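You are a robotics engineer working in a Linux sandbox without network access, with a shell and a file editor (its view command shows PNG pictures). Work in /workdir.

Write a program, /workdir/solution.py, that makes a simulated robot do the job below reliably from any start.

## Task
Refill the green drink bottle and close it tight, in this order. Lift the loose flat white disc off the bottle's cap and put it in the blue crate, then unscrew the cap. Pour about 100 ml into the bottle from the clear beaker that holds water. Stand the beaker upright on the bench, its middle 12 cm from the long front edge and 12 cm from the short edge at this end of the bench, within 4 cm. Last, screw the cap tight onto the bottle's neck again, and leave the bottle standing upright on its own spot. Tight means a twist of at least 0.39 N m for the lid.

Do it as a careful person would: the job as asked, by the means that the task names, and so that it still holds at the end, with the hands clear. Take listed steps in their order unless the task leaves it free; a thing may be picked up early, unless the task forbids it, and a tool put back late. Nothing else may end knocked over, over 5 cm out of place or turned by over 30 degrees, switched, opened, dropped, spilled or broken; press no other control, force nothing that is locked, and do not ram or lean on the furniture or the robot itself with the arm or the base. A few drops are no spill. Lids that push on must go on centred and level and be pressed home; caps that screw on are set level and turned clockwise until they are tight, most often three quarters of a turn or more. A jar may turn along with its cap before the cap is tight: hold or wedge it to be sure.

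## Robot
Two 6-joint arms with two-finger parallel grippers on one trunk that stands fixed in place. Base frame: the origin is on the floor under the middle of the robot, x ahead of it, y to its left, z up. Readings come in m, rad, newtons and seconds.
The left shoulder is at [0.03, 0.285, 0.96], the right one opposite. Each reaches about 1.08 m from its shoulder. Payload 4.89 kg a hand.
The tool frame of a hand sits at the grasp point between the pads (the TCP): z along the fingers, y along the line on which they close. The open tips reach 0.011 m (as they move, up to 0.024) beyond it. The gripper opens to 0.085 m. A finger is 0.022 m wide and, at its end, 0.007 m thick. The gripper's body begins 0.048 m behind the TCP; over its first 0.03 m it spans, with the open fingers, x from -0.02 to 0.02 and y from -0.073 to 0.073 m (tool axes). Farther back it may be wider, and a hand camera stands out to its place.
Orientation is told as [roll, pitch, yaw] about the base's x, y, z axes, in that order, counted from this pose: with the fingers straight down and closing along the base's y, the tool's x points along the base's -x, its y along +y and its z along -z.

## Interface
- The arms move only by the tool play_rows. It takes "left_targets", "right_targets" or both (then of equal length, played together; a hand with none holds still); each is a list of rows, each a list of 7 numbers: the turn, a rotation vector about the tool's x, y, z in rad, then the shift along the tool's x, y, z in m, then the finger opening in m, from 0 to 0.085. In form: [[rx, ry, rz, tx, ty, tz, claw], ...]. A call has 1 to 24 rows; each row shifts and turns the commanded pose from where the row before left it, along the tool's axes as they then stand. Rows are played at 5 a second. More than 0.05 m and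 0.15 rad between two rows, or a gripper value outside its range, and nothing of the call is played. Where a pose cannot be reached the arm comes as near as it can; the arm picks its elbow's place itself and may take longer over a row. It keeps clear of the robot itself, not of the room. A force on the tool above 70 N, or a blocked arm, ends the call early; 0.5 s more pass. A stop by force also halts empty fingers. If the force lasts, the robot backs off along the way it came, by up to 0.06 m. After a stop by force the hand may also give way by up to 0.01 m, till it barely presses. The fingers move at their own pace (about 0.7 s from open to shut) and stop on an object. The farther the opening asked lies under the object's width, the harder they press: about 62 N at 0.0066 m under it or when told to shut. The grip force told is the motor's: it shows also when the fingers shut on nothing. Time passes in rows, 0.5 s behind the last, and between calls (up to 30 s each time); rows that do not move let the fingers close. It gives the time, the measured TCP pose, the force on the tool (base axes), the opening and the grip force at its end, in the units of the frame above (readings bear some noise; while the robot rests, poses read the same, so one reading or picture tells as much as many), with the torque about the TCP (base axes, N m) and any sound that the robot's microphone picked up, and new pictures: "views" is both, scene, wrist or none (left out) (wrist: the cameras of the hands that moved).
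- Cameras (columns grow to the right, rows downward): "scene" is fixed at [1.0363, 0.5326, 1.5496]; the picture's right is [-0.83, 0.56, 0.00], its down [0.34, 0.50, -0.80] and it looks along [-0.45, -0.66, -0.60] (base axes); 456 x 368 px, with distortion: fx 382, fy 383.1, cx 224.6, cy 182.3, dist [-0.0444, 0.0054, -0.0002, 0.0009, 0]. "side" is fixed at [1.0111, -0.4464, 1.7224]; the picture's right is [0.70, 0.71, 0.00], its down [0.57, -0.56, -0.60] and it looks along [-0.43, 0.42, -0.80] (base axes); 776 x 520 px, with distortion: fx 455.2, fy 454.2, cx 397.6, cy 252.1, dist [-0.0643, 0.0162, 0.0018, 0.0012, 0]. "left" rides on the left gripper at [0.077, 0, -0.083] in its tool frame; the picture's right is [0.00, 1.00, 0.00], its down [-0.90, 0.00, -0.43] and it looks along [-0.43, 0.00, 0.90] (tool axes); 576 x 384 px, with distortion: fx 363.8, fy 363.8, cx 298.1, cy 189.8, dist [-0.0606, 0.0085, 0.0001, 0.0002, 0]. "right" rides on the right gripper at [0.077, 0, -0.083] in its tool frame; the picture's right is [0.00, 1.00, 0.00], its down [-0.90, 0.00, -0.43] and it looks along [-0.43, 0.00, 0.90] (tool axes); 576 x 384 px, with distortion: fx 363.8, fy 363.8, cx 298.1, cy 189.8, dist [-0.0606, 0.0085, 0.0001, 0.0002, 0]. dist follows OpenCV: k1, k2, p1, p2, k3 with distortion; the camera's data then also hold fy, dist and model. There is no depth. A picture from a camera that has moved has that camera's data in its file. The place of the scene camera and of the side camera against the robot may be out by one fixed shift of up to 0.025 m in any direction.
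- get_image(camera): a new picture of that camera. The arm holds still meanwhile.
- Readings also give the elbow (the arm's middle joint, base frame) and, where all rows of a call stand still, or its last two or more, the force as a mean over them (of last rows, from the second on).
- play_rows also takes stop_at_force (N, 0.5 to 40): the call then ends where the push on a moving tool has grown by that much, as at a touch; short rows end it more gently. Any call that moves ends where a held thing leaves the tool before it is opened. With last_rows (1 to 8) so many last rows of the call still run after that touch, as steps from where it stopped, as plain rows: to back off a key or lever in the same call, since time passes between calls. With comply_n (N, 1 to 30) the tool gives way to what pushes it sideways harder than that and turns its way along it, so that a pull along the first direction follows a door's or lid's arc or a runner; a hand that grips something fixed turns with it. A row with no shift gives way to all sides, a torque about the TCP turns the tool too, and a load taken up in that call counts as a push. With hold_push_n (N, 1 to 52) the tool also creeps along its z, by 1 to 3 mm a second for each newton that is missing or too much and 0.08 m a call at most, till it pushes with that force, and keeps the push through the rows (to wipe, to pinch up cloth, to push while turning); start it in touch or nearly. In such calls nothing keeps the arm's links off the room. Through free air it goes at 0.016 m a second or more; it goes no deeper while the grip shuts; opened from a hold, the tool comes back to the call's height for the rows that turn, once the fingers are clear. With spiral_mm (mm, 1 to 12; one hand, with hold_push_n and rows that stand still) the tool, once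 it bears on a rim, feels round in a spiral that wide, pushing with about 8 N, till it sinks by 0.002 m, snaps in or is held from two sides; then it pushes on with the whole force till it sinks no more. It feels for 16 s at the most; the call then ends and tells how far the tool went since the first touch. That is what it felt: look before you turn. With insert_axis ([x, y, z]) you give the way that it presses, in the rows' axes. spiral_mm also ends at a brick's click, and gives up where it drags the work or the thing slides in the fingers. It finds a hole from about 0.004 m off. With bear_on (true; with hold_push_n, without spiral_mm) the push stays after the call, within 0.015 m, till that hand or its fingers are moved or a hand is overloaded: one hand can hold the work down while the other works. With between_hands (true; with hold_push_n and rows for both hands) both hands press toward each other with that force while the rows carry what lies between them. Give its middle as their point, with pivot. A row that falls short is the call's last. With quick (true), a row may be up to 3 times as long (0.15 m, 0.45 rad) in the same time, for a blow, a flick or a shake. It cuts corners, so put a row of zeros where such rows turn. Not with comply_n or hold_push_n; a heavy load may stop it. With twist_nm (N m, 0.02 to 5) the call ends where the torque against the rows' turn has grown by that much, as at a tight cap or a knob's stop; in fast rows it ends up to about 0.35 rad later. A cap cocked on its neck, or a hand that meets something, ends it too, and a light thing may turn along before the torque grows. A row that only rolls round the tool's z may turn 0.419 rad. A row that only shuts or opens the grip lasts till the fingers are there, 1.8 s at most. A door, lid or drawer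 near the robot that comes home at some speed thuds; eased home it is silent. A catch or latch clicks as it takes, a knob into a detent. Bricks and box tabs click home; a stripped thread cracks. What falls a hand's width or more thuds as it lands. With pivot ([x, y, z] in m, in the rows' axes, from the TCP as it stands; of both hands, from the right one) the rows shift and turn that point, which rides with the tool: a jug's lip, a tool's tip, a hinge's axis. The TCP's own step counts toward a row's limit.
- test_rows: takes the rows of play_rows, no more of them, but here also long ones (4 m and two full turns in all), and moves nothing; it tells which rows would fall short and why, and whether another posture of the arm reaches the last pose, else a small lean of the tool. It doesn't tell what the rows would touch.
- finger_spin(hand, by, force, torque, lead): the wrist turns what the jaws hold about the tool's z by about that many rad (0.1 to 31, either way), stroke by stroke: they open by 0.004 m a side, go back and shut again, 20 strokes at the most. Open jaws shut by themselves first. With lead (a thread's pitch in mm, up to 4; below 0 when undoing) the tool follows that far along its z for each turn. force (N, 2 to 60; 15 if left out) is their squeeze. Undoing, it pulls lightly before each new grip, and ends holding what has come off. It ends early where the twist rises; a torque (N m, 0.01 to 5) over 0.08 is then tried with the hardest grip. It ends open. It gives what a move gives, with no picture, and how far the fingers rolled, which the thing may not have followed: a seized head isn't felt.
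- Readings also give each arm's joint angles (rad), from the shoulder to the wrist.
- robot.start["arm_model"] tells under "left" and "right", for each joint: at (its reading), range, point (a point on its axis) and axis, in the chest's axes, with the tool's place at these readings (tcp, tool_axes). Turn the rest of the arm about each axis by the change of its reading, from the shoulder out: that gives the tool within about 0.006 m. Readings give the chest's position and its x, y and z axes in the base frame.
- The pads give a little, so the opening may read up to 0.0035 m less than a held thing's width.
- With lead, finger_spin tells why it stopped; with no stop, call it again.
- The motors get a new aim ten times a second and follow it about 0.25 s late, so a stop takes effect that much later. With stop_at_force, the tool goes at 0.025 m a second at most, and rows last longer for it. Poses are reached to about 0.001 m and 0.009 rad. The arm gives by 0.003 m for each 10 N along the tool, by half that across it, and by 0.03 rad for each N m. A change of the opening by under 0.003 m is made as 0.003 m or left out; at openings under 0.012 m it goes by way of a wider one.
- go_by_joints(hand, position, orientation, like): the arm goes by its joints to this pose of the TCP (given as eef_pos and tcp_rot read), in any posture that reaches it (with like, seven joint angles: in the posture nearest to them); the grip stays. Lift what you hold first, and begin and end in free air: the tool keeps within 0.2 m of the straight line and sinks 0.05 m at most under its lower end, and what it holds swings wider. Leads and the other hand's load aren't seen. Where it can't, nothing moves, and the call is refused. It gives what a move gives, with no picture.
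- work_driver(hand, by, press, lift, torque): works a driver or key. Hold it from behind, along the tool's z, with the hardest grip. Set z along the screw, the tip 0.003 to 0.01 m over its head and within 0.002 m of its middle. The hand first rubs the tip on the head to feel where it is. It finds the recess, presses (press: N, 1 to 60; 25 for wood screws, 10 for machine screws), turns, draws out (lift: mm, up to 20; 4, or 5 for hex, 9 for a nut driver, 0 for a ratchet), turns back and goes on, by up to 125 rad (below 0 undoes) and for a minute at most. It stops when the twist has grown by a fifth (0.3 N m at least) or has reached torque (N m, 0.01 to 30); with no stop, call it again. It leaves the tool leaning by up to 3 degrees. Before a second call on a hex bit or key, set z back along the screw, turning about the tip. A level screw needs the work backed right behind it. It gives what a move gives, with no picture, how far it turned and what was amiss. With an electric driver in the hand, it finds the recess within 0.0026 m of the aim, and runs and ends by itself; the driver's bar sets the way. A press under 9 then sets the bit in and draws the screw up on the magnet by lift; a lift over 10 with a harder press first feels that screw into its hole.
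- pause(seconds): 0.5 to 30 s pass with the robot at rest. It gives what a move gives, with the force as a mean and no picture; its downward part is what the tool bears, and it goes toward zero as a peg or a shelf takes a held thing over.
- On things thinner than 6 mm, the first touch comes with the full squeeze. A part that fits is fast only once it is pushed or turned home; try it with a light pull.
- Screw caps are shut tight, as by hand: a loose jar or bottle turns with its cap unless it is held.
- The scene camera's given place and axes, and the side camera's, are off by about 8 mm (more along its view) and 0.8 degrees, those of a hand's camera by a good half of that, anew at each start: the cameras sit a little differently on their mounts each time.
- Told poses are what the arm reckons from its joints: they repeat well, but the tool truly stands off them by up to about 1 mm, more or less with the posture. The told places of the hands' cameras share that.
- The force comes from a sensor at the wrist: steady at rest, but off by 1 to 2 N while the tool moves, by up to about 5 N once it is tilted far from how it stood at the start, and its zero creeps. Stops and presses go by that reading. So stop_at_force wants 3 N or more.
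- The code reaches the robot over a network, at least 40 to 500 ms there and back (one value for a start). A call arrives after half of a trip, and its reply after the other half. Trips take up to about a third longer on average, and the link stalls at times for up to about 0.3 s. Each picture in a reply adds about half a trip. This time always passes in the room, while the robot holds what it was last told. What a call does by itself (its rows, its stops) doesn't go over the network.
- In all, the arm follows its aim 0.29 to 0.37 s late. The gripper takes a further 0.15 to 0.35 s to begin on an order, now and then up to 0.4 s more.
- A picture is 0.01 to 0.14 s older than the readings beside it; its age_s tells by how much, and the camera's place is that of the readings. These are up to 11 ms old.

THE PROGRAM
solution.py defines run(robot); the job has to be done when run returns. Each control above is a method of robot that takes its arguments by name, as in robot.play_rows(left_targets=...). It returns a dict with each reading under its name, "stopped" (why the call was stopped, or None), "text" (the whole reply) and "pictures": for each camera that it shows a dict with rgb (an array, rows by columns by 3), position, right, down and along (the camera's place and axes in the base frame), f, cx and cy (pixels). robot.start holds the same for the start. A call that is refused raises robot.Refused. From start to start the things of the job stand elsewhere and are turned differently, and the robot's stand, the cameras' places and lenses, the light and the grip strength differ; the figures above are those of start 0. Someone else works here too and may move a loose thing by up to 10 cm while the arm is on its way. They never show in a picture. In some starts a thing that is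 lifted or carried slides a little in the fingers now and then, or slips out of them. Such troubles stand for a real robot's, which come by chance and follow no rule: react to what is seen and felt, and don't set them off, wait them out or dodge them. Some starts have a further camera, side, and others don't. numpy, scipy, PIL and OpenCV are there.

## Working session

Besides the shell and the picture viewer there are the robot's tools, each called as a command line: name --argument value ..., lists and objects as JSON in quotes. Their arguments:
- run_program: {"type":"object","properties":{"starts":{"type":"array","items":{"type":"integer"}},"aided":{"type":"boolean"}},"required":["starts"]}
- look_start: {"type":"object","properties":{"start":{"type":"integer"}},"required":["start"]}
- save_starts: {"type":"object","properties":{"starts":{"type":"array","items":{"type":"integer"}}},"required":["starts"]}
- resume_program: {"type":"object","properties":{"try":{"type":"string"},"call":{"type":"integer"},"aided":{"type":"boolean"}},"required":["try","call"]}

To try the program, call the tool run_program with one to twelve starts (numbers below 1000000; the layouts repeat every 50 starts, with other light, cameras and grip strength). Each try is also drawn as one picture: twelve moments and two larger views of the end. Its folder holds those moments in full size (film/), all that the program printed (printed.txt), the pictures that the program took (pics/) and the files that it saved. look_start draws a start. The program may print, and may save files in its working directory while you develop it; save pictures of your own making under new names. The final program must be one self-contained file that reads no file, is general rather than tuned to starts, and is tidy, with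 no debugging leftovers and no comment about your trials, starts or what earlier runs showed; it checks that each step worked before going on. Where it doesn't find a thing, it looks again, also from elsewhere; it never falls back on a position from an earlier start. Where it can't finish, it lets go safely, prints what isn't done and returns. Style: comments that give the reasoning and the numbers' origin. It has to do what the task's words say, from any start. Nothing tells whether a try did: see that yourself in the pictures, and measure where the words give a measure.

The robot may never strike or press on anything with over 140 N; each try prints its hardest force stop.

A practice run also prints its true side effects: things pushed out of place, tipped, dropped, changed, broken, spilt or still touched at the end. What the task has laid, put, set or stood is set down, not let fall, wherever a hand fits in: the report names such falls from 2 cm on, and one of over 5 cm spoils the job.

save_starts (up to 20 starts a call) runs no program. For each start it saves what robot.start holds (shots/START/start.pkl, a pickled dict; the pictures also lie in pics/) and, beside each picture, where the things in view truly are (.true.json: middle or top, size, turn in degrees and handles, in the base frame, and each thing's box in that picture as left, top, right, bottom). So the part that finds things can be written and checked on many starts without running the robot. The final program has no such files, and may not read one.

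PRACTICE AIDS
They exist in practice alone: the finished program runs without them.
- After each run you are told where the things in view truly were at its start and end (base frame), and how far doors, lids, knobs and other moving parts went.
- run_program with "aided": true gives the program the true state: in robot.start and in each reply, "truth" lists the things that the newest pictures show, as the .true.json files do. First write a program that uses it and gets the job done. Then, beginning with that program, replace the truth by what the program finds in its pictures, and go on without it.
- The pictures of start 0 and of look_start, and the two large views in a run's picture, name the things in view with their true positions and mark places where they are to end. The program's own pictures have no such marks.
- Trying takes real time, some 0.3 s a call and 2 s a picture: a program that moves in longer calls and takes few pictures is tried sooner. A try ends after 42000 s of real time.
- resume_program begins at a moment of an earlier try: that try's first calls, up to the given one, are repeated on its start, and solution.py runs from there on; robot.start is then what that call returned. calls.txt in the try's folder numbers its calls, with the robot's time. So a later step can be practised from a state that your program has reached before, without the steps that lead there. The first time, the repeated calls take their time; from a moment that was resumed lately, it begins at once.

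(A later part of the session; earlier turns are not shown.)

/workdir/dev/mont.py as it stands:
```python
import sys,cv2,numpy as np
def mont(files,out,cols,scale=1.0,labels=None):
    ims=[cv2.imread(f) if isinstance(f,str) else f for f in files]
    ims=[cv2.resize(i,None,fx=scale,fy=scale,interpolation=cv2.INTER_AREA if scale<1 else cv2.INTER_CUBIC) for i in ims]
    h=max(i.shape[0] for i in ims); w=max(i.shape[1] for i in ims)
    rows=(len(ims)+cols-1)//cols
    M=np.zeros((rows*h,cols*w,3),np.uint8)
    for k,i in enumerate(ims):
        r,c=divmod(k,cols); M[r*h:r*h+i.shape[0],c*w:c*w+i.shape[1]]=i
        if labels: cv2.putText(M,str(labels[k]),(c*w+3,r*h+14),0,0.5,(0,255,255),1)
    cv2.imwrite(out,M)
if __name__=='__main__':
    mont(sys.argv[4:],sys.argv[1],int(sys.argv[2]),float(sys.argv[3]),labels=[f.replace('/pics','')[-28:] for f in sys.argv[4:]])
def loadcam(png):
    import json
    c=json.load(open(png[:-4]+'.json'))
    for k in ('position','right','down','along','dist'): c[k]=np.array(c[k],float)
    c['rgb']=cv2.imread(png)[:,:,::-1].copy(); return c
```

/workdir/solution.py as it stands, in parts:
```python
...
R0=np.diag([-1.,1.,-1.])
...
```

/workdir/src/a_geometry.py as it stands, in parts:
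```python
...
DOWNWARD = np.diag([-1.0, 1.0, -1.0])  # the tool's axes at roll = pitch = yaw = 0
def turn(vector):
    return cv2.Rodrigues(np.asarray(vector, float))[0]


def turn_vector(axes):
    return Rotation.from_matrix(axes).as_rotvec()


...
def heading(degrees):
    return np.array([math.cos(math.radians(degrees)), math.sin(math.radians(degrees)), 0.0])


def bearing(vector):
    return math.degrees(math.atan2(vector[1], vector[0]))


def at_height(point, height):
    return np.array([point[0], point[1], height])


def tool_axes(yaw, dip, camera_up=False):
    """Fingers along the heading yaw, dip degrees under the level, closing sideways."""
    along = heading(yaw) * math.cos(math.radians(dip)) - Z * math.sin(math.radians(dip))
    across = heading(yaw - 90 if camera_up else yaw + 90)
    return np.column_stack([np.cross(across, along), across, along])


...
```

```bash
cd /workdir; df -h /workdir | tail -1; cat > dev/collect.py <<'E'
import pickle,time
np.set_printoptions(precision=4,suppress=True,linewidth=200)
CAMERA_AT=np.array([0.0769,0,-0.0835]); CAMERA_ALONG=np.array([-0.4302,0,0.9027])
LOG=[]; TR={}
def things(r): return r['truth']['things'] if isinstance(r['truth'],dict) else r['truth']
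def note(r):
    for t in things(r):
        if t['name']=='plastic lid' and t['size'][0]!=0.074: continue
        if t['name']=='sample bag': continue
        o=TR.get(t['name'])
        TR[t['name']]=t
def T(n): return np.array(TR[n]['centre'])
def aim(target,yaw,dip,dist,up=False):
    R=tool_axes(yaw,dip,up); return target-R@(CAMERA_AT+dist*CAMERA_ALONG),R
class Lost(Exception): pass
class Arm:
    def __init__(s,robot,h): s.robot=robot; s.h=h; s.take(robot.start); s.opening=0.085
    def take(s,r):
        s.r=r; s.p=np.array(r[s.h+'_eef_pos']); s.R=Rotation.from_euler('xyz',r[s.h+'_tcp_rot']).as_matrix()@DOWNWARD; s.gap=r[s.h+'_finger_gap']; return r
    def rows(s,poses):
        p,R=s.p,s.R; rows=[]
        for q,Q in poses: rows.append([*map(float,turn_vector(R.T@Q)),*map(float,R.T@(q-p)),s.opening]); p,R=q,Q
        return rows
    def reaches(s,poses):
        r=s.robot.test_rows(**{s.h+'_targets':s.rows(poses)}); return 'every row is in reach' in r['text']
    def play(s,rows,**kw):
        r=s.take(s.robot.play_rows(**{s.h+'_targets':rows},views='none',**kw))
        if r['stopped']: print('  STOP',r['clock'],r['stopped'][:150],r[s.h+'_ft_force'])
        for l in r['text'].split('\n'):
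            if 'sound' in l or 'heard' in l: print('  SOUND',r['clock'],l)
        if r['stopped'] and 'changed by as much' not in r['stopped'] and 'twist_nm' not in kw: raise Lost(r['stopped'])
        return r
    def move(s,p=None,R=None,opening=None,step=0.045,swing=0.14,ease=True,**kw):
        p=s.p if p is None else np.array(p,float); R=s.R if R is None else R
        if opening is not None: s.opening=opening
        w=turn_vector(s.R.T@R); n=max(np.linalg.norm(p-s.p)/step,np.linalg.norm(w)/swing)
        parts=max(1,math.ceil(n/21)); p0,R0=s.p,s.R
        for k in range(parts):
            m=max(1,math.ceil(n/parts)); d=np.ones(m)
            if ease and m>1: d=np.convolve(d,[1/3]*3)
            f=(k+np.cumsum(d)/m)/parts; keep=s.p,s.R
            s.p,s.R=p0+(p-p0)*k/parts,R0@turn(w*k/parts)
            r=s.play(s.rows([(p0+(p-p0)*x,R0@turn(w*x)) for x in f]),**kw)
            if r['stopped']: return r
        e=np.linalg.norm(s.p-p); a=np.linalg.norm(turn_vector(s.R.T@R))
        if e>0.003 or a>0.015: print('  SHORT',s.h,r['clock'],p,(s.p-p)*1000,a)
        return r
    def grip(s,o):
        s.opening=o; r=s.play([[0,0,0,0,0,0,o]]*2); return r
    def look(s,tag,cam=None):
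        cam=cam or s.h
        r=s.robot.get_image(camera=cam); note(r)
        LOG.append(dict(tag=tag,cam=cam,pic=r['pictures'][cam],truth=things(r),p=s.p,R=s.R,gap=s.gap,hand=s.h,keys=list(r.keys()))); return r
    def inhand(s,name,tag):
        r=s.look(tag)
        for t in things(r):
            if t['name']==name and t['size']==TR[name]['size']: print('  IN',tag,s.r['clock'],np.round(s.R.T@(np.array(t['centre'])-s.p)*1000,1),'tilt',t['tilt'],'yaw',t['yaw'],'gap',s.gap,s.r[s.h+'_grasp_force']); return
        print('  IN',tag,'not seen')
def moved(name,old):
    d=np.linalg.norm(T(name)-old)
    if d>0.004: print('  MOVED',name,old,T(name))
    return d>0.004
def run(robot):
    try: job(robot)
    except Lost as e:
        print('LOST',e); robot.pause(seconds=1)
        for c in ('left','right','scene'): r=Arm(robot,'left').look('lost',c)
        print({k:(v['centre'],v['tilt']) for k,v in TR.items()})
    finally: pickle.dump(LOG,open('log.pkl','wb'))
def job(robot):
    note(robot.start); L=Arm(robot,'left'); A=Arm(robot,'right')
    for c,p in robot.start['pictures'].items():
        a=L if c=='left' else A; LOG.append(dict(tag='start',cam=c,pic=p,truth=things(robot.start),p=a.p,R=a.R,gap=a.gap,hand=a.h))
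    L.move(*aim(np.array([0.68,0.13,0.8]),0,90,0.5)); L.look('survey')
    L.move([0.45,0.3,1.22],tool_axes(0,90))
    A.move(*aim(np.array([0.76,-0.13,0.88]),10,75,0.45)); A.look('survey')
    while True:
        d=T('plastic lid'); R=tool_axes(22,62); g=d-0.003*R[:,2]
        A.move(g-0.10*R[:,2]+0.02*Z,R); A.look('disc far')
        if moved('plastic lid',d): continue
        A.move(g-0.04*R[:,2]); A.look('disc near')
        if not moved('plastic lid',d): break
    A.move(g,step=0.012); A.grip(0.071); A.inhand('plastic lid','disc gripped')
    A.move(g+0.06*Z,step=0.015); A.inhand('plastic lid','disc lifted')
    while True:
        cr=TR['sample crate']; c0=T('sample crate'); ex=heading(cr['yaw']); ey=np.cross(Z,ex)
        c=c0-0.058*ey; h=ex if ex@(c-[0.06,-0.42,0])>0 else -ex; c=c+0.03*h
        A.move(at_height(c,1.15),tool_axes(bearing(h),85),step=0.03); A.inhand('plastic lid','over crate')
        if moved('sample crate',c0): continue
        A.move(at_height(c,0.95),step=0.03); A.inhand('plastic lid','at crate')
        if not moved('sample crate',c0): break
    A.move(at_height(c,0.83),step=0.03); A.move(at_height(c,0.785),step=0.005,ease=False,stop_at_force=5); print('disc down',A.p)
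    A.grip(0.085); A.move(at_height(c,1.05)); A.look('disc laid'); print('disc',TR['plastic lid'])
    A.move([0.6,-0.3,1.2])
    RB=tool_axes(35,18,True)
    A.take(robot.go_by_joints(hand='right',position=[0.65,-0.25,1.15],orientation=list(map(float,Rotation.from_matrix(RB@DOWNWARD).as_euler('xyz'))),like=[0.1,0.4,0,1.8,0.6,-1.2,0]))
    A.look('flipped')
    while True:
        bo=T('drink bottle'); g=at_height(bo,0.922)-0.006*RB[:,2]
        A.move(g-0.13*RB[:,2]+0.03*Z,RB); A.look('bottle far')
        if moved('drink bottle',bo): continue
        A.move(g-0.06*RB[:,2]+0.01*Z,step=0.025); A.look('bottle near')
        if not moved('drink bottle',bo): break
    A.move(g,step=0.012); print('at bottle F',A.r['right_ft_force']); A.grip(0.065); A.grip(0.055); A.inhand('drink bottle','bottle gripped'); home=g
    A.move(g+0.15*Z,step=0.02); A.inhand('drink bottle','bottle lifted')
    M=np.array([0.58,0.10,1.15]); mt=RB.T@(at_height(bo,1.005)-g)
    def level():
        # aided: a slide is a turn about the closing axis plus a shift along the bottle
        t=TR['drink bottle']; c=A.R.T@(T('drink bottle')-A.p); print('  bottle tilt',t['tilt'],t['foot_top_z'])
    W=M-RB@mt; A.move(W,RB,step=0.025); A.move(W,RB); A.inhand('drink bottle','bottle work')
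    L.move(M+0.06*Z,tool_axes(0,90),opening=0.055); L.look('cap on bottle')
    cap=T('lid') if 'lid' in TR else M-0.005*Z; print('cap',cap,TR.get('lid'))
    L.move(cap+0.014*Z,step=0.012); L.grip(0.02); L.inhand('lid','cap gripped'); print('F',L.r['left_ft_force'],L.r['left_moment'])
    r=L.take(robot.finger_spin(hand='left',by=-12,force=40,lead=-4)); print('spin',r['stopped'],r['fingers rolled'],L.p,L.gap,bearing(L.R[:,1]))
    L.opening=L.gap-0.004
    L.move(L.p+0.05*Z,step=0.012); L.inhand('lid','cap lifted'); A.inhand('drink bottle','bottle open')
    L.move(R=tool_axes(0,90)); L.look('mouth')
    PARK=np.array([0.54,-0.22,1.08]); A.move(W-0.08*heading(35),step=0.025); A.move(PARK,step=0.025); A.inhand('drink bottle','bottle parked')
    corner=bo+[-0.42,0.385,0]; goal=corner+[0.12,-0.12,0]
    def free(p):
        cr=TR['sample crate']; ex=heading(cr['yaw']); l=p-T('sample crate'); dc=np.linalg.norm(np.maximum(abs(np.array([l@ex,l@np.cross(Z,ex)]))-[.1125,.15],0))
        return min(dc,np.linalg.norm((p-T('beaker'))[:2])-0.06,np.linalg.norm((p-goal)[:2])-0.06,np.linalg.norm((p-corner)[:2]-[.4,-.2])-0.045,corner[1]-p[1]+0.01,p[0]-corner[0]+0.01)
    spot=max((np.array([x,y,0]) for x in np.arange(0.5,0.83,0.02) for y in np.arange(0.0,0.34,0.02)),key=free); print('spot',spot,free(spot))
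    L.move(at_height(spot,1.1),step=0.035); L.inhand('lid','cap over spot'); L.move(at_height(spot,0.82),step=0.035); L.move(at_height(spot,0.79),step=0.004,ease=False,stop_at_force=4); print('cap down',L.p)
    L.grip(0.055); L.move(L.p+0.07*Z); L.look('cap laid'); L.move(L.p+0.15*Z,opening=0.085)
    L.move(*aim(np.array([0.70,0.17,0.8]),30,95,0.45)); L.look('beaker survey')
    L.move(*aim(np.array([0.72,0.15,0.8]),90,100,0.42)); L.look('beaker survey')
    while True:
        b=at_height(T('beaker'),0.902)
        L.move(*aim(b-0.03*Z,90,110,0.2)); L.look('beaker top')
        if moved('beaker',at_height(b,0.841)): continue
        def pinch(ua):
            u=heading(ua); return b+0.0412*u-0.006*Z,turn(-np.cross(u,Z)*math.radians(6))@tool_axes(ua+90,90)
        for ua in sorted(range(-165,11,15),key=lambda a:abs(a+50)):
            g,R=pinch(ua); q=b+0.06*heading(ua); cr=TR['sample crate']; ex=heading(cr['yaw']); l=q-T('sample crate')
            cl=min(np.linalg.norm(np.maximum(abs(np.array([l@ex,l@np.cross(Z,ex)]))-[.1125,.15],0)),np.linalg.norm((q-corner)[:2]-[.4,-.2])-0.04)
            if cl>0.035 and L.reaches([(g+0.06*Z,R),(g,R),(g+0.14*Z,R)]): break
        else: print('NO PINCH')
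        print('pinch',ua,cl)
        L.move(g+0.06*Z,R,opening=0.035); L.look('beaker near')
        if not moved('beaker',at_height(b,0.841)): break
    L.move(g,step=0.012); L.grip(0.012); L.grip(0); L.inhand('beaker','beaker gripped')
    lip=R.T@(b-0.0465*heading(ua)-g-0.001*Z); cen=R.T@(b-g)
    L.move(g+0.14*Z,step=0.015); L.inhand('beaker','beaker lifted')
    ua=-50; u=heading(ua); ax=np.cross(u,Z); RU=turn(-ax*math.radians(6))@tool_axes(ua+90,90)
    def pose(th,off,h):
        Rt=turn(ax*math.radians(th))@RU; return M+off*u+h*Z-Rt@lip,Rt
    L.move(*pose(0,0.09,-0.09),step=0.025,swing=0.1); L.inhand('beaker','beaker carried')
    L.move(*pose(25,0.07,0.02),step=0.02,swing=0.06); L.inhand('beaker','beaker staged')
    A.move(W-0.1*heading(35)+0.04*heading(125),step=0.025); A.move(W,RB,step=0.02);  A.move(W,RB); A.inhand('drink bottle','bottle back')
    L.move(*pose(35,0.02,0.04),step=0.012,swing=0.05); L.inhand('beaker','beaker tilted'); A.look('beaker by bottle')
    L.move(*pose(40,-0.008,0.03),step=0.008,swing=0.05); L.inhand('beaker','beaker over'); A.inhand('drink bottle','beaker over'); L.look('over','scene')
    L.move(*pose(25,0.07,0.03),step=0.015,swing=0.06)
    A.move(W-0.1*heading(35)+0.04*heading(125),step=0.025); A.move(PARK,step=0.025)
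    L.move(*pose(0,0.09,-0.09),step=0.02,swing=0.06)
    g=at_height(goal,0.902)-RU@cen; L.move(g+0.14*Z,RU,step=0.025); L.inhand('beaker','beaker over goal')
    L.move(g+0.015*Z,step=0.02); L.move(g-0.01*Z,step=0.003,ease=False,stop_at_force=3); print('beaker down',L.p-g)
    L.grip(0.035); L.move(L.p+0.07*Z,step=0.02); L.look('beaker stood'); print(TR['beaker'],goal)
    cap=T('lid'); L.move(at_height(L.p,1.02)); L.move(at_height(cap,1.02),tool_axes(0,90),opening=0.055); L.look('cap far')
    while True:
        cap=T('lid'); L.move(cap+0.065*Z); L.look('cap near')
        if not moved('lid',cap): break
    L.move(cap+0.014*Z,step=0.012); L.grip(0.02); L.inhand('lid','cap regripped')
    L.move(L.p+0.2*Z,step=0.03); L.inhand('lid','cap up'); L.move(M+[0.03,0.1,0.05],step=0.035); L.move(M+0.06*Z,tool_axes(0,90))
    A.move(W-0.08*heading(35),step=0.025); A.move(W,RB,step=0.02); A.move(W,RB); A.inhand('drink bottle','bottle for cap')
    L.inhand('lid','cap over mouth'); ct=L.R.T@(T('lid')-L.p); bt=TR['drink bottle']; mouth=at_height(T('drink bottle'),bt['foot_top_z'][1]); print('mouth',mouth,bt['tilt'])
    g=mouth+0.013*Z-L.R@ct; L.move(g,step=0.012); L.move(g); L.look('cap close')
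    L.move(g-0.025*Z,step=0.002,ease=False,stop_at_force=4); print('seated',L.p-mouth,L.r['left_ft_force'])
    for k in range(3):
        r=L.take(robot.finger_spin(hand='left',by=8,force=40,lead=4,torque=0.55)); print('spin',r['stopped'],r['fingers rolled'],r.get('strokes'),L.p-mouth,L.gap,r['left_moment'],r['left_ft_force'],bearing(L.R[:,1])); L.opening=L.gap
        if r['stopped']: break
    L.inhand('lid','cap screwed'); A.inhand('drink bottle','cap screwed')
    L.grip(0.02); r=robot.pause(seconds=1); L.take(r); print('M0',r['left_moment'],r['right_moment'])
    r=L.play([[0,0,0.02,0,0,0,0.02]]*12,twist_nm=0.5); print('M1',r['left_moment'],r['right_moment'],bearing(L.R[:,1])); L.inhand('lid','cap tried'); A.inhand('drink bottle','cap tried')
    L.grip(0.055); L.move(L.p+0.04*Z); L.move([0.45,0.3,1.22],tool_axes(0,90))
    A.move(home+0.15*Z,RB,step=0.025); A.inhand('drink bottle','bottle over home'); A.move(home+0.015*Z,step=0.02); A.move(home-0.01*Z,step=0.003,ease=False,stop_at_force=4); print('bottle down',A.p-home)
    A.grip(0.085); A.move(home-0.06*RB[:,2]+0.01*Z,step=0.015); A.move(home-0.13*RB[:,2]+0.05*Z); A.look('end'); print(TR['drink bottle'],TR['lid'])
E
cat src/a_geometry.py dev/collect.py > solution.py; python3 -c "import ast;ast.parse(open('/workdir/solution.py').read())"
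```

```text
/dev/vda        252G  1.9G   80G   3% /
```

run_program --starts '[33,19,44]' --aided true

```text
start 33: the program ran to its end; ended at 318 s after 143 calls; force stops 0; side effects: none; picture: runs/017_start33/film.png
truly, at the start (base frame, m): plastic lid middle [0.86, -0.065, 1.014], turned -90.0 degrees; sample crate middle [0.637, -0.172, 0.83], turned -97.0 degrees; drink bottle middle [0.86, -0.065, 0.892], turned -35.0 degrees; beaker middle [0.588, 0.036, 0.841], turned 176.0 degrees; lab bench middle [0.927, -1.565, 0.39], turned -90.0 degrees
truly, at the end (base frame, m): plastic lid middle [0.582, -0.136, 0.789], turned -32.0 degrees; sample crate middle [0.637, -0.172, 0.83], turned -97.0 degrees; drink bottle middle [0.857, -0.068, 0.892], turned -43.0 degrees; beaker middle [0.56, 0.2, 0.841], turned 169.0 degrees; lab bench middle [0.927, -1.565, 0.39], turned -90.0 degrees; lid middle [0.857, -0.068, 1.0], turned -120.0 degrees; sample bag middle [0.724, -0.129, 0.848], turned -7.0 degrees; sample bag middle [0.719, -0.115, 0.845], turned -7.0 degrees; sample bag middle [0.727, -0.153, 0.841], turned -7.0 degrees; sample bag middle [0.713, -0.166, 0.844], turned -7.0 degrees; sample bag middle [0.716, -0.196, 0.834], turned -7.0 degrees; sample bag middle [0.72, -0.209, 0.838], turned -7.0 degrees; sample bag middle [0.706, -0.232, 0.832], turned -7.0 degrees; sample cup middle [0.995, -0.16, 0.825], turned -90.0 degrees; cotton wad middle [0.993, -0.098, 0.824]; lid middle [1.002, -0.247, 0.86], turned -90.0 degrees
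38.0 gap 0.0585 22.3
  IN beaker over goal 186.2 [-0.6 34.8 58.8] tilt 0 yaw 170.0 gap 0.006 67.7
  STOP 191.5 stopped in row 8 (left hand): the force on the tool changed by as much as was asked; the commanded pose now lies on the row's line, as far along as th [0.0, -0.2, -3.3]
beaker down [-0.0003 -0.0001  0.0002]
{'name': 'beaker', 'centre': [0.56, 0.2, 0.841], 'size': [0.092, 0.09, 0.122], 'yaw': 169.0, 'tilt': 0, 'foot_top_z': [0.78, 0.902]} [0.56  0.2   0.892]
  IN cap regripped 206.8 [-0.6 -0.1 15.1] tilt 0 yaw 146.0 gap 0.0372 68.7
  IN cap up 209.8 [-0.7 -0.1 14.6] tilt 0 yaw 146.0 gap 0.0372 68.8
  IN bottle for cap 221.6 [-27.3   0.4  16.8] tilt 1 yaw -38.0 gap 0.0585 22.5
  IN cap over mouth 214.7 [-0.9  0.6 15.4] tilt 0 yaw 146.0 gap 0.0372 68.4
mouth [0.582 0.1   1.151] 1
  STOP 227.7 stopped in row 7 (left hand): the force on the tool changed by as much as was asked; the commanded pose now lies on the row's line, as far along as th [-0.2, 0.0, 1.1]
seated [-0.0013 -0.0006  0.0204] [-0.2, 0.0, 1.1]
spin None 7.994 4 [-0.002  -0.0003  0.0198] 0.0556 [0.04, 0.0, -0.01] [0.0, -0.3, 0.2] -8.205195268693938
spin the twist at the wrist rose to the torque asked for 2.601 3 [-0.0016 -0.001   0.0186] 0.0549 [-0.02, -0.01, 0.0] [-0.1, 0.1, 0.1] 69.20919529012212
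  IN cap screwed 290.6 [ 1.4  0.8 26.6] tilt 1 yaw -119.0 gap 0.0549 0.1
  IN cap screwed 221.6 [-31.6  -0.3  13.5] tilt 1 yaw -42.0 gap 0.0585 22.5
M0 [0.02, -0.05, 0.01] [0.37, -0.47, -0.08]
  STOP 296.5 stopped in row 4 (left hand): the torque grew by the amount asked; the commanded pose is now the measured one [-0.1, -0.1, -0.2]
M1 [-0.04, -0.03, 0.3] [0.23, -0.37, -0.39] 68.2344794939835
  IN cap tried 296.5 [ 1.4 -0.1 26.8] tilt 1 yaw -120.0 gap 0.0372 68.5
  IN cap tried 221.6 [-31.7   0.5  13. ] tilt 1 yaw -43.0 gap 0.0585 22.5
  SHORT right 306.2 [ 0.8553 -0.0683  1.0739] [-1.8256 -2.927  -1.3541] 0.01341057219263775
  IN bottle over home 306.2 [-31.    0.3  13. ] tilt 1 yaw -43.0 gap 0.0585 21.5
  STOP 311.5 stopped in row 8 (right hand): the force on the tool changed by as much as was asked; the commanded pose now lies on the row's line, as far along as t [-0.7, 0.1, -3.2]
bottle down [-0.0001 -0.      0.0018]
{'name': 'drink bottle', 'centre': [0.857, -0.068, 0.892], 'size': [0.064, 0.064, 0.225], 'yaw': -43.0, 'tilt': 0, 'foot_top_z': [0.78, 1.005]} {'name': 'lid', 'centre': [1.002, -0.247, 0.86], 'size': [0.078, 0.078, 0.01], 'yaw': -90.0, 'tilt': 0, 'foot_top_z': [0.855, 0.865]}

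start 19: the program ran to its end; ended at 350 s after 146 calls; force stops 0; side effects: none; picture: runs/017_start19/film.png
truly, at the start (base frame, m): plastic lid middle [0.91, -0.064, 1.014], turned -90.0 degrees; sample crate middle [0.68, -0.089, 0.83], turned -104.0 degrees; drink bottle middle [0.91, -0.064, 0.892], turned -35.0 degrees; beaker middle [0.884, 0.229, 0.841], turned 1.0 degrees; lab bench middle [0.977, -1.565, 0.39], turned -90.0 degrees
truly, at the end (base frame, m): plastic lid middle [0.631, -0.044, 0.789], turned -37.0 degrees; sample crate middle [0.68, -0.089, 0.83], turned -104.0 degrees; drink bottle middle [0.906, -0.066, 0.892], turned -41.0 degrees; beaker middle [0.611, 0.202, 0.841], turned 88.0 degrees; lab bench middle [0.977, -1.565, 0.39], turned -90.0 degrees; lid middle [0.906, -0.066, 1.0], turned 70.0 degrees; sample bag middle [0.76, -0.128, 0.842], turned -14.0 degrees; sample bag middle [0.757, -0.091, 0.845], turned -14.0 degrees; sample bag middle [0.772, -0.081, 0.841], turned -14.0 degrees; sample bag middle [0.757, -0.115, 0.837], turned -14.0 degrees; sample bag middle [0.772, -0.058, 0.848], turned -14.0 degrees; sample bag middle [0.743, -0.148, 0.836], turned -14.0 degrees; sample bag middle [0.769, -0.043, 0.845], turned -14.0 degrees; cotton wad middle [1.043, -0.097, 0.824]; sample cup middle [1.045, -0.16, 0.825], turned -90.0 degrees; lid middle [1.052, -0.247, 0.86], turned -90.0 degrees
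eaker over 205.6 [-1.2 34.9 60. ] tilt 40 yaw 78.0 gap 0.0067 53.2
  IN beaker over 198.5 [-29.5  -0.2  14.8] tilt 1 yaw -38.0 gap 0.0588 17.7
  IN beaker over goal 223.5 [-1.5 35.8 59.5] tilt 0 yaw 88.0 gap 0.006 53.5
  STOP 229.7 stopped in row 7 (left hand): the force on the tool changed by as much as was asked; the commanded pose now lies on the row's line, as far along as th [0.2, 0.7, -2.7]
beaker down [0.0003 0.0002 0.0001]
{'name': 'beaker', 'centre': [0.611, 0.202, 0.841], 'size': [0.092, 0.09, 0.122], 'yaw': 88.0, 'tilt': 0, 'foot_top_z': [0.78, 0.902]} [0.61  0.201 0.892]
  IN cap regripped 247.8 [-0.2  0.1 14.7] tilt 0 yaw 148.0 gap 0.0372 53.7
  IN cap up 251.4 [-0.2  0.2 14.5] tilt 0 yaw 149.0 gap 0.0372 53.9
  IN bottle for cap 265.0 [-29.1  -0.9  14.3] tilt 1 yaw -38.0 gap 0.0588 17.7
  IN cap over mouth 257.4 [ 0.5  0.  14.5] tilt 0 yaw 149.0 gap 0.0372 53.8
mouth [0.579 0.1   1.15 ] 1
  STOP 273.0 stopped in row 6 (left hand): the force on the tool changed by as much as was asked; the commanded pose now lies on the row's line, as far along as th [0.0, -0.4, 0.7]
seated [ 0.0001 -0.0005  0.0202] [0.0, -0.4, 0.7]
spin the twist at the wrist rose to the torque asked for 7.173 5 [ 0.0004 -0.0009  0.0161] 0.0552 [-0.05, 0.08, 0.0] [0.5, 0.4, 0.4] 69.37351937529037
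  IN cap screwed 316.9 [ 0.6  0.7 23.1] tilt 1 yaw 72.0 gap 0.0552 0.1
  IN cap screwed 265.0 [-31.4  -0.7  13.6] tilt 1 yaw -40.0 gap 0.0588 17.7
M0 [-0.06, 0.07, 0.0] [0.01, 0.04, 0.07]
  STOP 324.2 stopped in row 4 (left hand): the torque grew by the amount asked; the commanded pose is now the measured one [0.3, -0.3, -0.1]
M1 [0.02, 0.04, 0.29] [0.0, 0.01, -0.19] 68.3997203068388
  IN cap tried 324.2 [ 0.5 -0.1 23.2] tilt 1 yaw 71.0 gap 0.0377 53.8
  IN cap tried 265.0 [-31.6   0.1  13. ] tilt 1 yaw -41.0 gap 0.0588 17.7
  SHORT right 336.4 [ 0.9053 -0.0673  1.0739] [-2.2256 -6.127  -3.3541] 0.02124641487428884
  IN bottle over home 336.4 [-30.   -1.   12.9] tilt 1 yaw -41.0 gap 0.0588 17.4
  STOP 342.6 stopped in row 8 (right hand): the force on the tool changed by as much as was asked; the commanded pose now lies on the row's line, as far along as t [-0.8, -0.9, 1.8]
bottle down [-0.0003 -0.      0.001 ]
{'name': 'drink bottle', 'centre': [0.906, -0.066, 0.892], 'size': [0.064, 0.064, 0.225], 'yaw': -41.0, 'tilt': 0, 'foot_top_z': [0.78, 1.005]} {'name': 'lid', 'centre': [1.052, -0.247, 0.86], 'size': [0.078, 0.078, 0.01], 'yaw': -90.0, 'tilt': 0, 'foot_top_z': [0.855, 0.865]}

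start 44: the program crashed; ended at 141 s after 83 calls; force stops 0; side effects: drink was pushed out of place; drink is still touched; picture: runs/017_start44/film.png
truly, at the start (base frame, m): plastic lid middle [0.91, -0.114, 1.014], turned -90.0 degrees; sample crate middle [0.706, -0.171, 0.83], turned -168.0 degrees; drink bottle middle [0.91, -0.114, 0.892], turned -35.0 degrees; beaker middle [0.887, 0.183, 0.841], turned 85.0 degrees; lab bench middle [0.977, -1.615, 0.39], turned -90.0 degrees
truly, at the end (base frame, m): plastic lid middle [0.723, -0.106, 0.789], turned -102.0 degrees; sample crate middle [0.706, -0.171, 0.83], turned -168.0 degrees; drink bottle middle [0.541, -0.22, 1.045], turned -40.0 degrees; beaker middle [0.883, 0.181, 0.841], turned 84.0 degrees; lab bench middle [0.977, -1.615, 0.39], turned -90.0 degrees; drinking glass middle [0.889, 0.071, 0.838], turned -90.0 degrees; lid middle [0.764, 0.1, 0.788], turned 154.0 degrees; sample bag middle [0.67, -0.255, 0.833], turned -78.0 degrees; sample bag middle [0.698, -0.262, 0.84], turned -78.0 degrees; sample bag middle [0.709, -0.253, 0.835], turned -78.0 degrees; sample bag middle [0.733, -0.242, 0.843], turned -78.0 degrees; log pad middle [1.159, 0.12, 0.882], turned -59.0 degrees; sample bag middle [0.749, -0.251, 0.839], turned -78.0 degrees; test report middle [1.166, 0.118, 0.886], its own corners [[0.987, 0.111, 0.886], [1.117, -0.054, 0.886], [1.345, 0.124, 0.886], [1.216, 0.29, 0.886]], 100% lying open; sample bag middle [0.771, -0.241, 0.846], turned -78.0 degrees; sample bag middle [0.785, -0.232, 0.844], turned -78.0 degrees
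.581 0.1   1.144] {'name': 'lid', 'centre': [0.581, 0.1, 1.144], 'size': [0.038, 0.038, 0.016], 'yaw': -36.0, 'tilt': 0, 'foot_top_z': [1.136, 1.152]}
  IN cap gripped 61.3 [-0.6 -0.3 14.2] tilt 0 yaw -36.0 gap 0.0376 63.7
F [0.0, -1.3, 0.6] [0.02, -0.04, 0.01]
spin it has come off its thread and is still held -5.428 [0.5806 0.0999 1.1666] 0.0372 -137.01569359665567
  IN cap lifted 96.9 [-0.   0.1 14. ] tilt 1 yaw -80.0 gap 0.0372 28.4
  IN bottle open 55.0 [-28.7   0.2  15.8] tilt 0 yaw -37.0 gap 0.0587 27.4
  IN bottle parked 106.9 [-32.   -0.   11.9] tilt 5 yaw -40.0 gap 0.0581 24.1
spot [0.76 0.1  0.  ] 0.08819534526401422
  IN cap over spot 109.6 [-0.5 -0.1  8.5] tilt 1 yaw 154.0 gap 0.0367 24.0
  STOP 114.5 stopped in row 7 (left hand): the force on the tool changed by as much as was asked; the commanded pose now lies on the row's line, as far along as th [0.1, -0.4, 0.7]
cap down [0.7605 0.0996 0.8029]
pinch -135 0.043090572883329896
  IN beaker gripped 136.9 [ 0.2 35.6 59.7] tilt 0 yaw 85.0 gap 0.0059 62.6
  STOP 138.8 stopped in row 7 (left hand): the held thing left the tool; the commanded pose is now the measured one [-0.2, -0.3, -0.5]
LOST stopped in row 7 (left hand): the held thing left the tool; the commanded pose is now the measured one
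Traceback (most recent call last):
  File "solution.py", line 173, in run
    try: job(robot)
         ~~~^^^^^^^
  File "solution.py", line 253, in job
    L.move(g+0.14*Z,step=0.015); L.inhand('beaker','beaker lifted')
    ~~~~~~^^^^^^^^^^^^^^^^^^^^^
  File "solution.py", line 152, in move
    r=s.play(s.rows([(p0+(p-p0)*x,R0@turn(w*x)) for x in f]),**kw)
  File "solution.py", line 140, in play
    if r['stopped'] and 'changed by as much' not in r['stopped'] and 'twist_nm' not in kw: raise Lost(r['stopped'])
                                                                                           ^^^^^^^^^^^^^^^^^^^^^^^^
<run_path>.Lost: stopped in row 7 (left hand): the held thing left the tool; the commanded pose is now the measured one

During handling of the above exception, another exception occurred:

Traceback (most recent call last):
  File "solution.py", line 177, in run
    print({k:(v['centre'],v['tilt']) for k,v in TR.items()})
                          ~^^^^^^^^
KeyError: 'tilt'
```

```bash
cd /workdir; cut -c1-170 runs/017_start33/printed.txt | head -42; echo ----; grep -v "STOP" runs/017_start19/printed.txt | cut -c1-170 | head -32; echo; head -16 runs/017_start44/printed.txt | cut -c1-170
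```

```text
  IN disc gripped 15.6 [ 0.8 -0.8  4. ] tilt 0 yaw -91.0 gap 0.0736 16.7
  IN disc lifted 18.0 [ 1.1 -0.1  2.9] tilt 0 yaw -91.0 gap 0.0736 16.9
  IN over crate 21.6 [ 0.4 -0.2  3.5] tilt 23 yaw -28.0 gap 0.0736 17.3
  IN at crate 24.6 [ 0.6 -0.   3.5] tilt 23 yaw -28.0 gap 0.0736 16.4
  STOP 29.6 stopped in row 8 (right hand): the force on the tool changed by as much as was asked; the commanded pose now lies on the row's line, as far along as t [0.0, 0
disc down [ 0.5828 -0.1361  0.8005]
disc {'name': 'plastic lid', 'centre': [0.582, -0.136, 0.789], 'size': [0.074, 0.074, 0.011], 'yaw': -32.0, 'tilt': 0, 'foot_top_z': [0.784, 0.795]}
at bottle F [-1.0, -0.3, -3.3]
  IN bottle gripped 51.8 [-28.5   0.5  16. ] tilt 0 yaw -36.0 gap 0.0585 24.8
  IN bottle lifted 55.0 [-27.8   0.6  16.5] tilt 0 yaw -36.0 gap 0.0585 24.5
  IN bottle work 60.5 [-27.6   0.3  16.6] tilt 0 yaw -36.0 gap 0.0585 24.7
cap [0.583 0.101 1.145] {'name': 'lid', 'centre': [0.583, 0.101, 1.145], 'size': [0.038, 0.038, 0.016], 'yaw': -36.0, 'tilt': 0, 'foot_top_z': [1.137, 1.154]}
  IN cap gripped 67.8 [ 0.3 -0.1 13.9] tilt 0 yaw -36.0 gap 0.0377 68.9
F [-0.2, -0.4, 0.6] [-0.01, -0.05, 0.01]
spin it has come off its thread and is still held -5.428 [0.5811 0.1015 1.168 ] 0.0377 -136.90224796658902
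  IN cap lifted 104.2 [ 0.4  0.3 14.2] tilt 1 yaw -81.0 gap 0.0377 23.7
  IN bottle open 60.5 [-27.6   0.3  16.6] tilt 0 yaw -37.0 gap 0.0585 24.7
  IN bottle parked 115.4 [-27.8   0.1  16.3] tilt 0 yaw -38.0 gap 0.0585 23.3
spot [0.72 0.22 0.  ] 0.10124515496597114
  IN cap over spot 118.4 [ 0.4  0.4 14.5] tilt 1 yaw 146.0 gap 0.0377 24.4
  STOP 123.9 stopped in row 7 (left hand): the force on the tool changed by as much as was asked; the commanded pose now lies on the row's line, as far along as th [0.0, 
cap down [0.72   0.2197 0.803 ]
pinch -45 0.05103831319500325
  IN beaker gripped 147.5 [-0.5 34.8 59. ] tilt 0 yaw 175.0 gap 0.006 68.0
  IN beaker lifted 151.1 [-0.2 35.2 58.9] tilt 0 yaw 175.0 gap 0.006 67.6
  IN beaker carried 153.5 [-0.7 35.2 59.2] tilt 0 yaw 170.0 gap 0.006 67.5
  IN beaker staged 156.7 [-0.  34.6 59.3] tilt 25 yaw 173.0 gap 0.006 68.2
  IN bottle back 164.5 [-27.9   0.4  15.8] tilt 0 yaw -38.0 gap 0.0585 22.3
  IN beaker tilted 167.3 [-0.3 35.3 59.6] tilt 35 yaw 176.0 gap 0.006 67.8
  IN beaker over 170.2 [-0.5 35.3 59.5] tilt 40 yaw 178.0 gap 0.006 67.8
  IN beaker over 164.5 [-27.9   0.4  15.8] tilt 0 yaw -38.0 gap 0.0585 22.3
  IN beaker over goal 186.2 [-0.6 34.8 58.8] tilt 0 yaw 170.0 gap 0.006 67.7
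  STOP 191.5 stopped in row 8 (left hand): the force on the tool changed by as much as was asked; the commanded pose now lies on the row's line, as far along as th [0.0, 
beaker down [-0.0003 -0.0001  0.0002]
{'name': 'beaker', 'centre': [0.56, 0.2, 0.841], 'size': [0.092, 0.09, 0.122], 'yaw': 169.0, 'tilt': 0, 'foot_top_z': [0.78, 0.902]} [0.56  0.2   0.892]
  IN cap regripped 206.8 [-0.6 -0.1 15.1] tilt 0 yaw 146.0 gap 0.0372 68.7
  IN cap up 209.8 [-0.7 -0.1 14.6] tilt 0 yaw 146.0 gap 0.0372 68.8
  IN bottle for cap 221.6 [-27.3   0.4  16.8] tilt 1 yaw -38.0 gap 0.0585 22.5
  IN cap over mouth 214.7 [-0.9  0.6 15.4] tilt 0 yaw 146.0 gap 0.0372 68.4
mouth [0.582 0.1   1.151] 1
  STOP 227.7 stopped in row 7 (left hand): the force on the tool changed by as much as was asked; the commanded pose now lies on the row's line, as far along as th [-0.2,
seated [-0.0013 -0.0006  0.0204] [-0.2, 0.0, 1.1]
----
  IN disc gripped 19.5 [0.5 0.4 3.6] tilt 0 yaw -90.0 gap 0.0737 15.9
  IN disc lifted 22.8 [0.3 0.4 3.6] tilt 0 yaw -90.0 gap 0.0737 16.0
  IN over crate 28.0 [-0.   0.5  3.3] tilt 23 yaw -34.0 gap 0.0737 15.7
  IN at crate 31.6 [0.3 0.4 2.6] tilt 23 yaw -34.0 gap 0.0737 15.9
disc down [ 0.6316 -0.0459  0.8005]
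disc {'name': 'plastic lid', 'centre': [0.631, -0.044, 0.789], 'size': [0.074, 0.074, 0.011], 'yaw': -37.0, 'tilt': 0, 'foot_top_z': [0.784, 0.795]}
at bottle F [-1.5, -1.1, 0.6]
  IN bottle gripped 65.1 [-28.8  -1.   15.9] tilt 0 yaw -35.0 gap 0.0593 20.1
  IN bottle lifted 69.0 [-29.2  -0.   15.7] tilt 0 yaw -35.0 gap 0.0593 20.5
  IN bottle work 75.4 [-28.9  -0.4  15.4] tilt 1 yaw -35.0 gap 0.0593 19.7
cap [0.581 0.101 1.144] {'name': 'lid', 'centre': [0.581, 0.101, 1.144], 'size': [0.038, 0.038, 0.016], 'yaw': -35.0, 'tilt': 1, 'foot_top_z': [1.136, 1.153]}
  IN cap gripped 84.2 [-0.2 -0.2 14.4] tilt 1 yaw -35.0 gap 0.0377 54.1
F [-0.1, 0.9, 0.8] [-0.03, 0.01, -0.05]
spin it has come off its thread and is still held -5.428 [0.5801 0.1013 1.1675] 0.0377 -135.81087760542104
  IN cap lifted 120.8 [ 0.1  0.2 14.9] tilt 0 yaw -78.0 gap 0.0377 23.6
  IN bottle open 75.4 [-27.9  -0.4  15.1] tilt 1 yaw -38.0 gap 0.0593 19.7
  IN bottle parked 133.8 [-28.7  -0.8  14.2] tilt 1 yaw -38.0 gap 0.0588 17.8
spot [0.74 0.12 0.  ] 0.09316984037335821
  IN cap over spot 137.4 [-0.4  0.2 13.6] tilt 2 yaw 148.0 gap 0.0377 23.1
cap down [0.7399 0.1197 0.8027]
pinch -135 0.0415169491472581
  IN beaker gripped 176.4 [-0.7 35.  59.2] tilt 0 yaw 0.0 gap 0.0067 53.8
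  IN beaker lifted 180.6 [-0.5 35.3 59.5] tilt 0 yaw 0.0 gap 0.0067 53.6
  IN beaker carried 185.8 [-0.3 34.6 60.4] tilt 0 yaw 85.0 gap 0.0067 53.6
  IN beaker staged 189.7 [-1.  35.2 59.2] tilt 25 yaw 82.0 gap 0.0067 53.7
  IN bottle back 198.5 [-29.7  -0.8  14. ] tilt 1 yaw -38.0 gap 0.0588 17.7
  IN beaker tilted 202.0 [-0.9 35.5 60.2] tilt 35 yaw 79.0 gap 0.0067 54.2
  IN beaker over 205.6 [-1.2 34.9 60. ] tilt 40 yaw 78.0 gap 0.0067 53.2
  IN beaker over 198.5 [-29.5  -0.2  14.8] tilt 1 yaw -38.0 gap 0.0588 17.7
  IN beaker over goal 223.5 [-1.5 35.8 59.5] tilt 0 yaw 88.0 gap 0.006 53.5
beaker down [0.0003 0.0002 0.0001]
{'name': 'beaker', 'centre': [0.611, 0.202, 0.841], 'size': [0.092, 0.09, 0.122], 'yaw': 88.0, 'tilt': 0, 'foot_top_z': [0.78, 0.902]} [0.61  0.201 0.892]

  IN disc gripped 14.2 [ 0.2 -0.4  3.7] tilt 0 yaw -90.0 gap 0.0737 17.0
  IN disc lifted 16.4 [-0.3  0.4  3.4] tilt 0 yaw -90.0 gap 0.0737 17.0
  IN over crate 19.0 [-0.1 -0.4  3.5] tilt 23 yaw -98.0 gap 0.0737 17.3
  IN at crate 21.6 [-0.2  0.5  3.1] tilt 23 yaw -98.0 gap 0.0737 17.2
  STOP 26.3 stopped in row 9 (right hand): the force on the tool changed by as much as was asked; the commanded pose now lies on the row's line, as far along as t [-0.4, 
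disc down [ 0.7234 -0.1074  0.8002]
disc {'name': 'plastic lid', 'centre': [0.723, -0.106, 0.789], 'size': [0.074, 0.074, 0.011], 'yaw': -102.0, 'tilt': 0, 'foot_top_z': [0.784, 0.795]}
at bottle F [2.5, 1.8, 0.9]
  IN bottle gripped 46.9 [-29.4   0.5  16. ] tilt 0 yaw -35.0 gap 0.0587 27.2
  IN bottle lifted 49.7 [-28.7   0.2  16. ] tilt 1 yaw -35.0 gap 0.0587 26.7
  IN bottle work 55.0 [-28.7   0.2  15.8] tilt 0 yaw -36.0 gap 0.0587 27.4
cap [0.581 0.1   1.144] {'name': 'lid', 'centre': [0.581, 0.1, 1.144], 'size': [0.038, 0.038, 0.016], 'yaw': -36.0, 'tilt': 0, 'foot_top_z': [1.136, 1.152]}
  IN cap gripped 61.3 [-0.6 -0.3 14.2] tilt 0 yaw -36.0 gap 0.0376 63.7
F [0.0, -1.3, 0.6] [0.02, -0.04, 0.01]
spin it has come off its thread and is still held -5.428 [0.5806 0.0999 1.1666] 0.0372 -137.01569359665567
  IN cap lifted 96.9 [-0.   0.1 14. ] tilt 1 yaw -80.0 gap 0.0372 28.4
```

```bash
cd /workdir; cat > dev/logs.py <<'E'
import pickle,glob,sys,numpy as np,cv2
sys.path.insert(0,'/workdir/dev')
from mont import mont
def load(run): return pickle.load(open(glob.glob(f'/workdir/runs/{run}*/**/log.pkl',recursive=True)[0],'rb'))
def show(run,tags,cols=4,scale=0.85,out='/tmp/m.png'):
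    E=[e for e in load(run) if e['tag'] in tags]
    mont([e['pic']['rgb'][:,:,::-1].copy() for e in E],out,cols,scale,[e['tag'] for e in E])
if __name__=='__main__':
    show(sys.argv[1],sys.argv[2].split(','),*(int(sys.argv[3]),float(sys.argv[4])) if len(sys.argv)>3 else ())
E
python3 dev/logs.py 017_start33 "survey,disc far,disc near,disc lifted,over crate,at crate,disc laid,flipped,bottle far,bottle near,bottle gripped,bottle work,cap on bottle,cap gripped,cap lifted"
```

```text
(no output)
```

View /tmp/m.png

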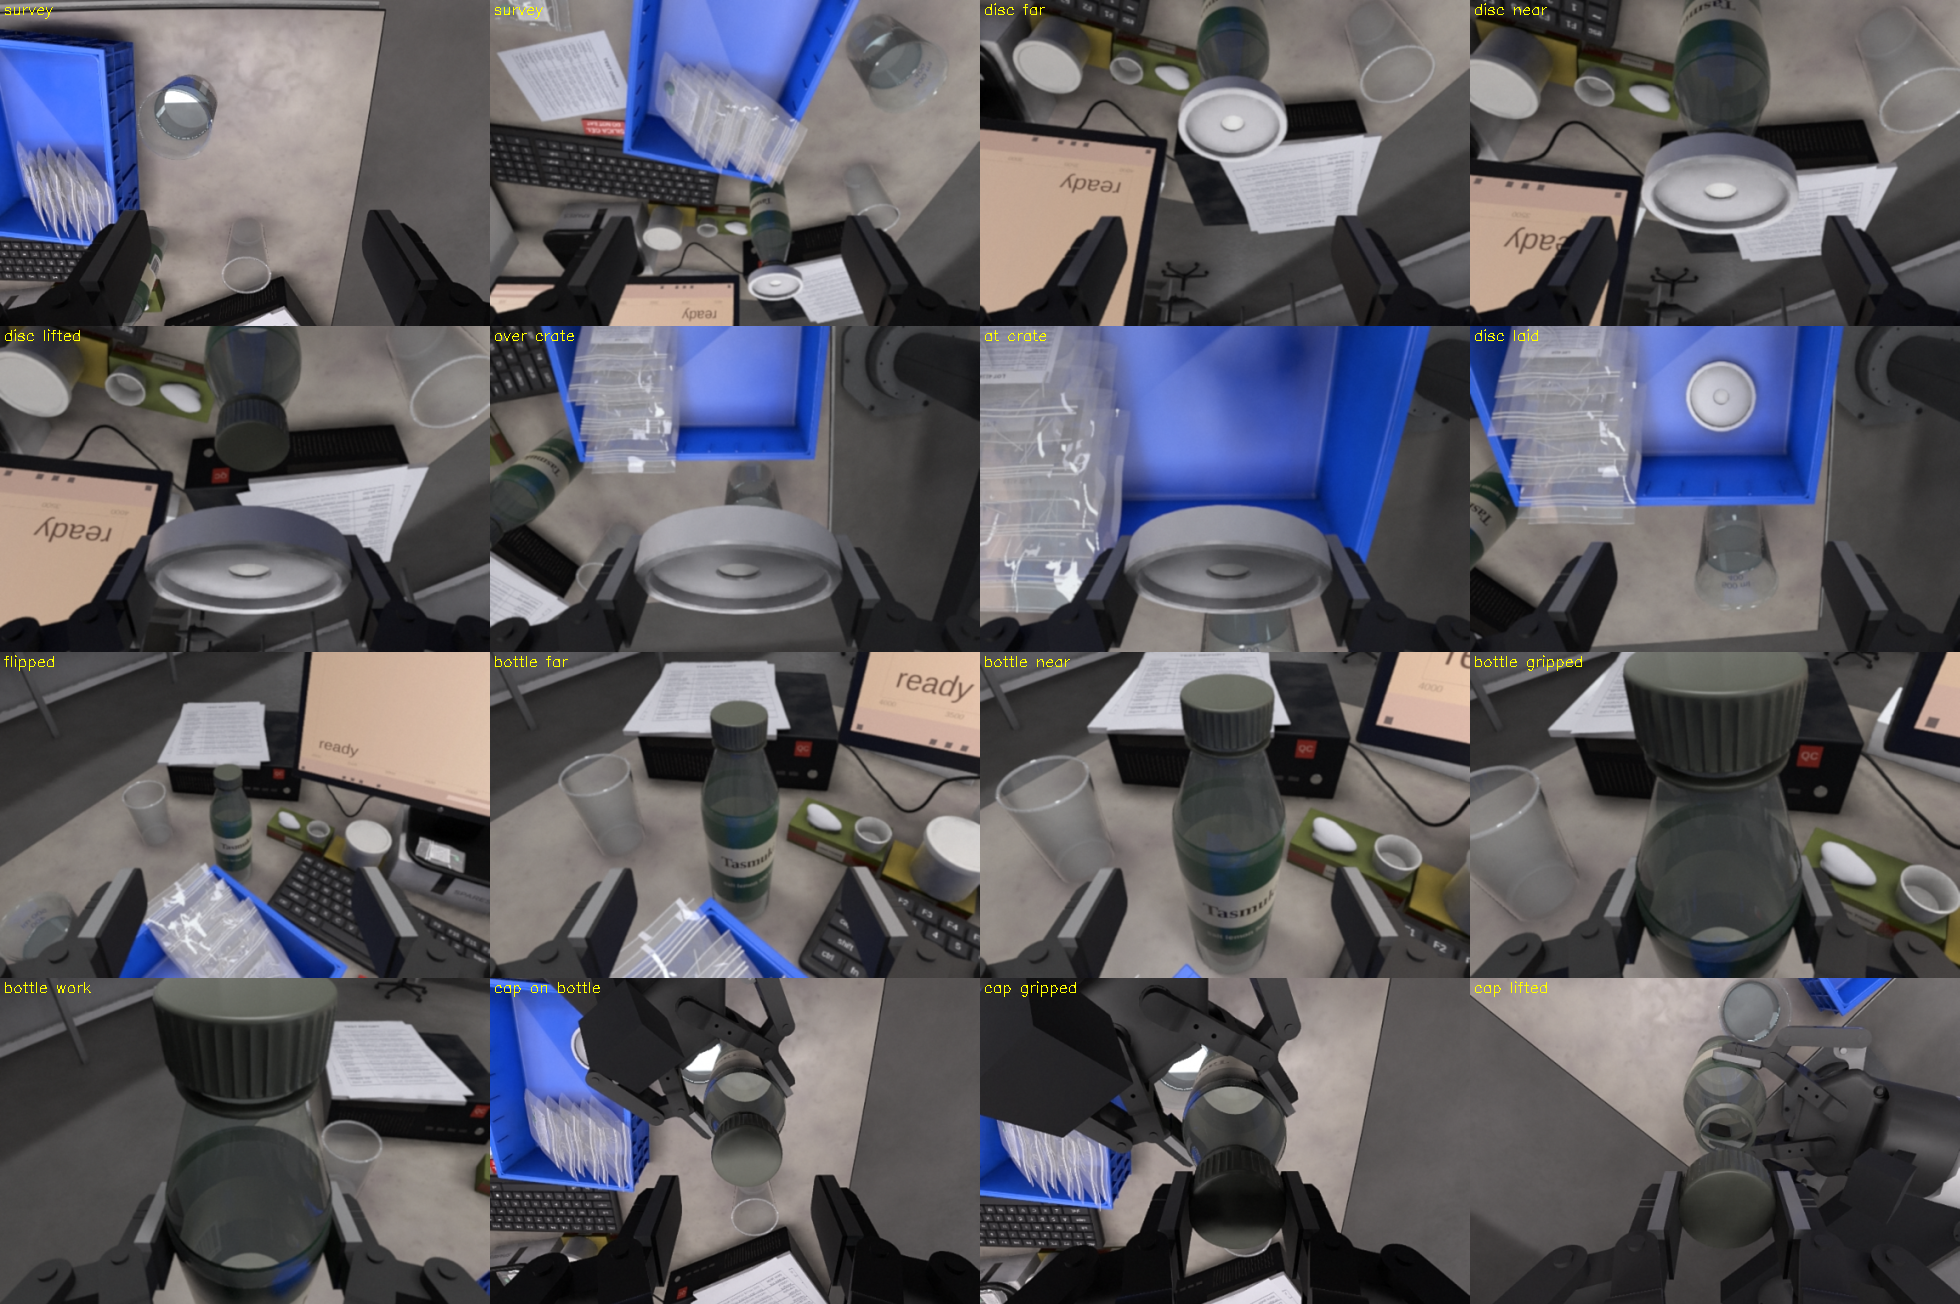

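```bash
cd /workdir; python3 dev/logs.py 017_start19 "bottle open,mouth,cap laid,beaker survey,beaker top,beaker near,beaker gripped,beaker staged,beaker over,beaker stood,cap near,cap over mouth,cap close,cap screwed"
```

```text
(no output)
```

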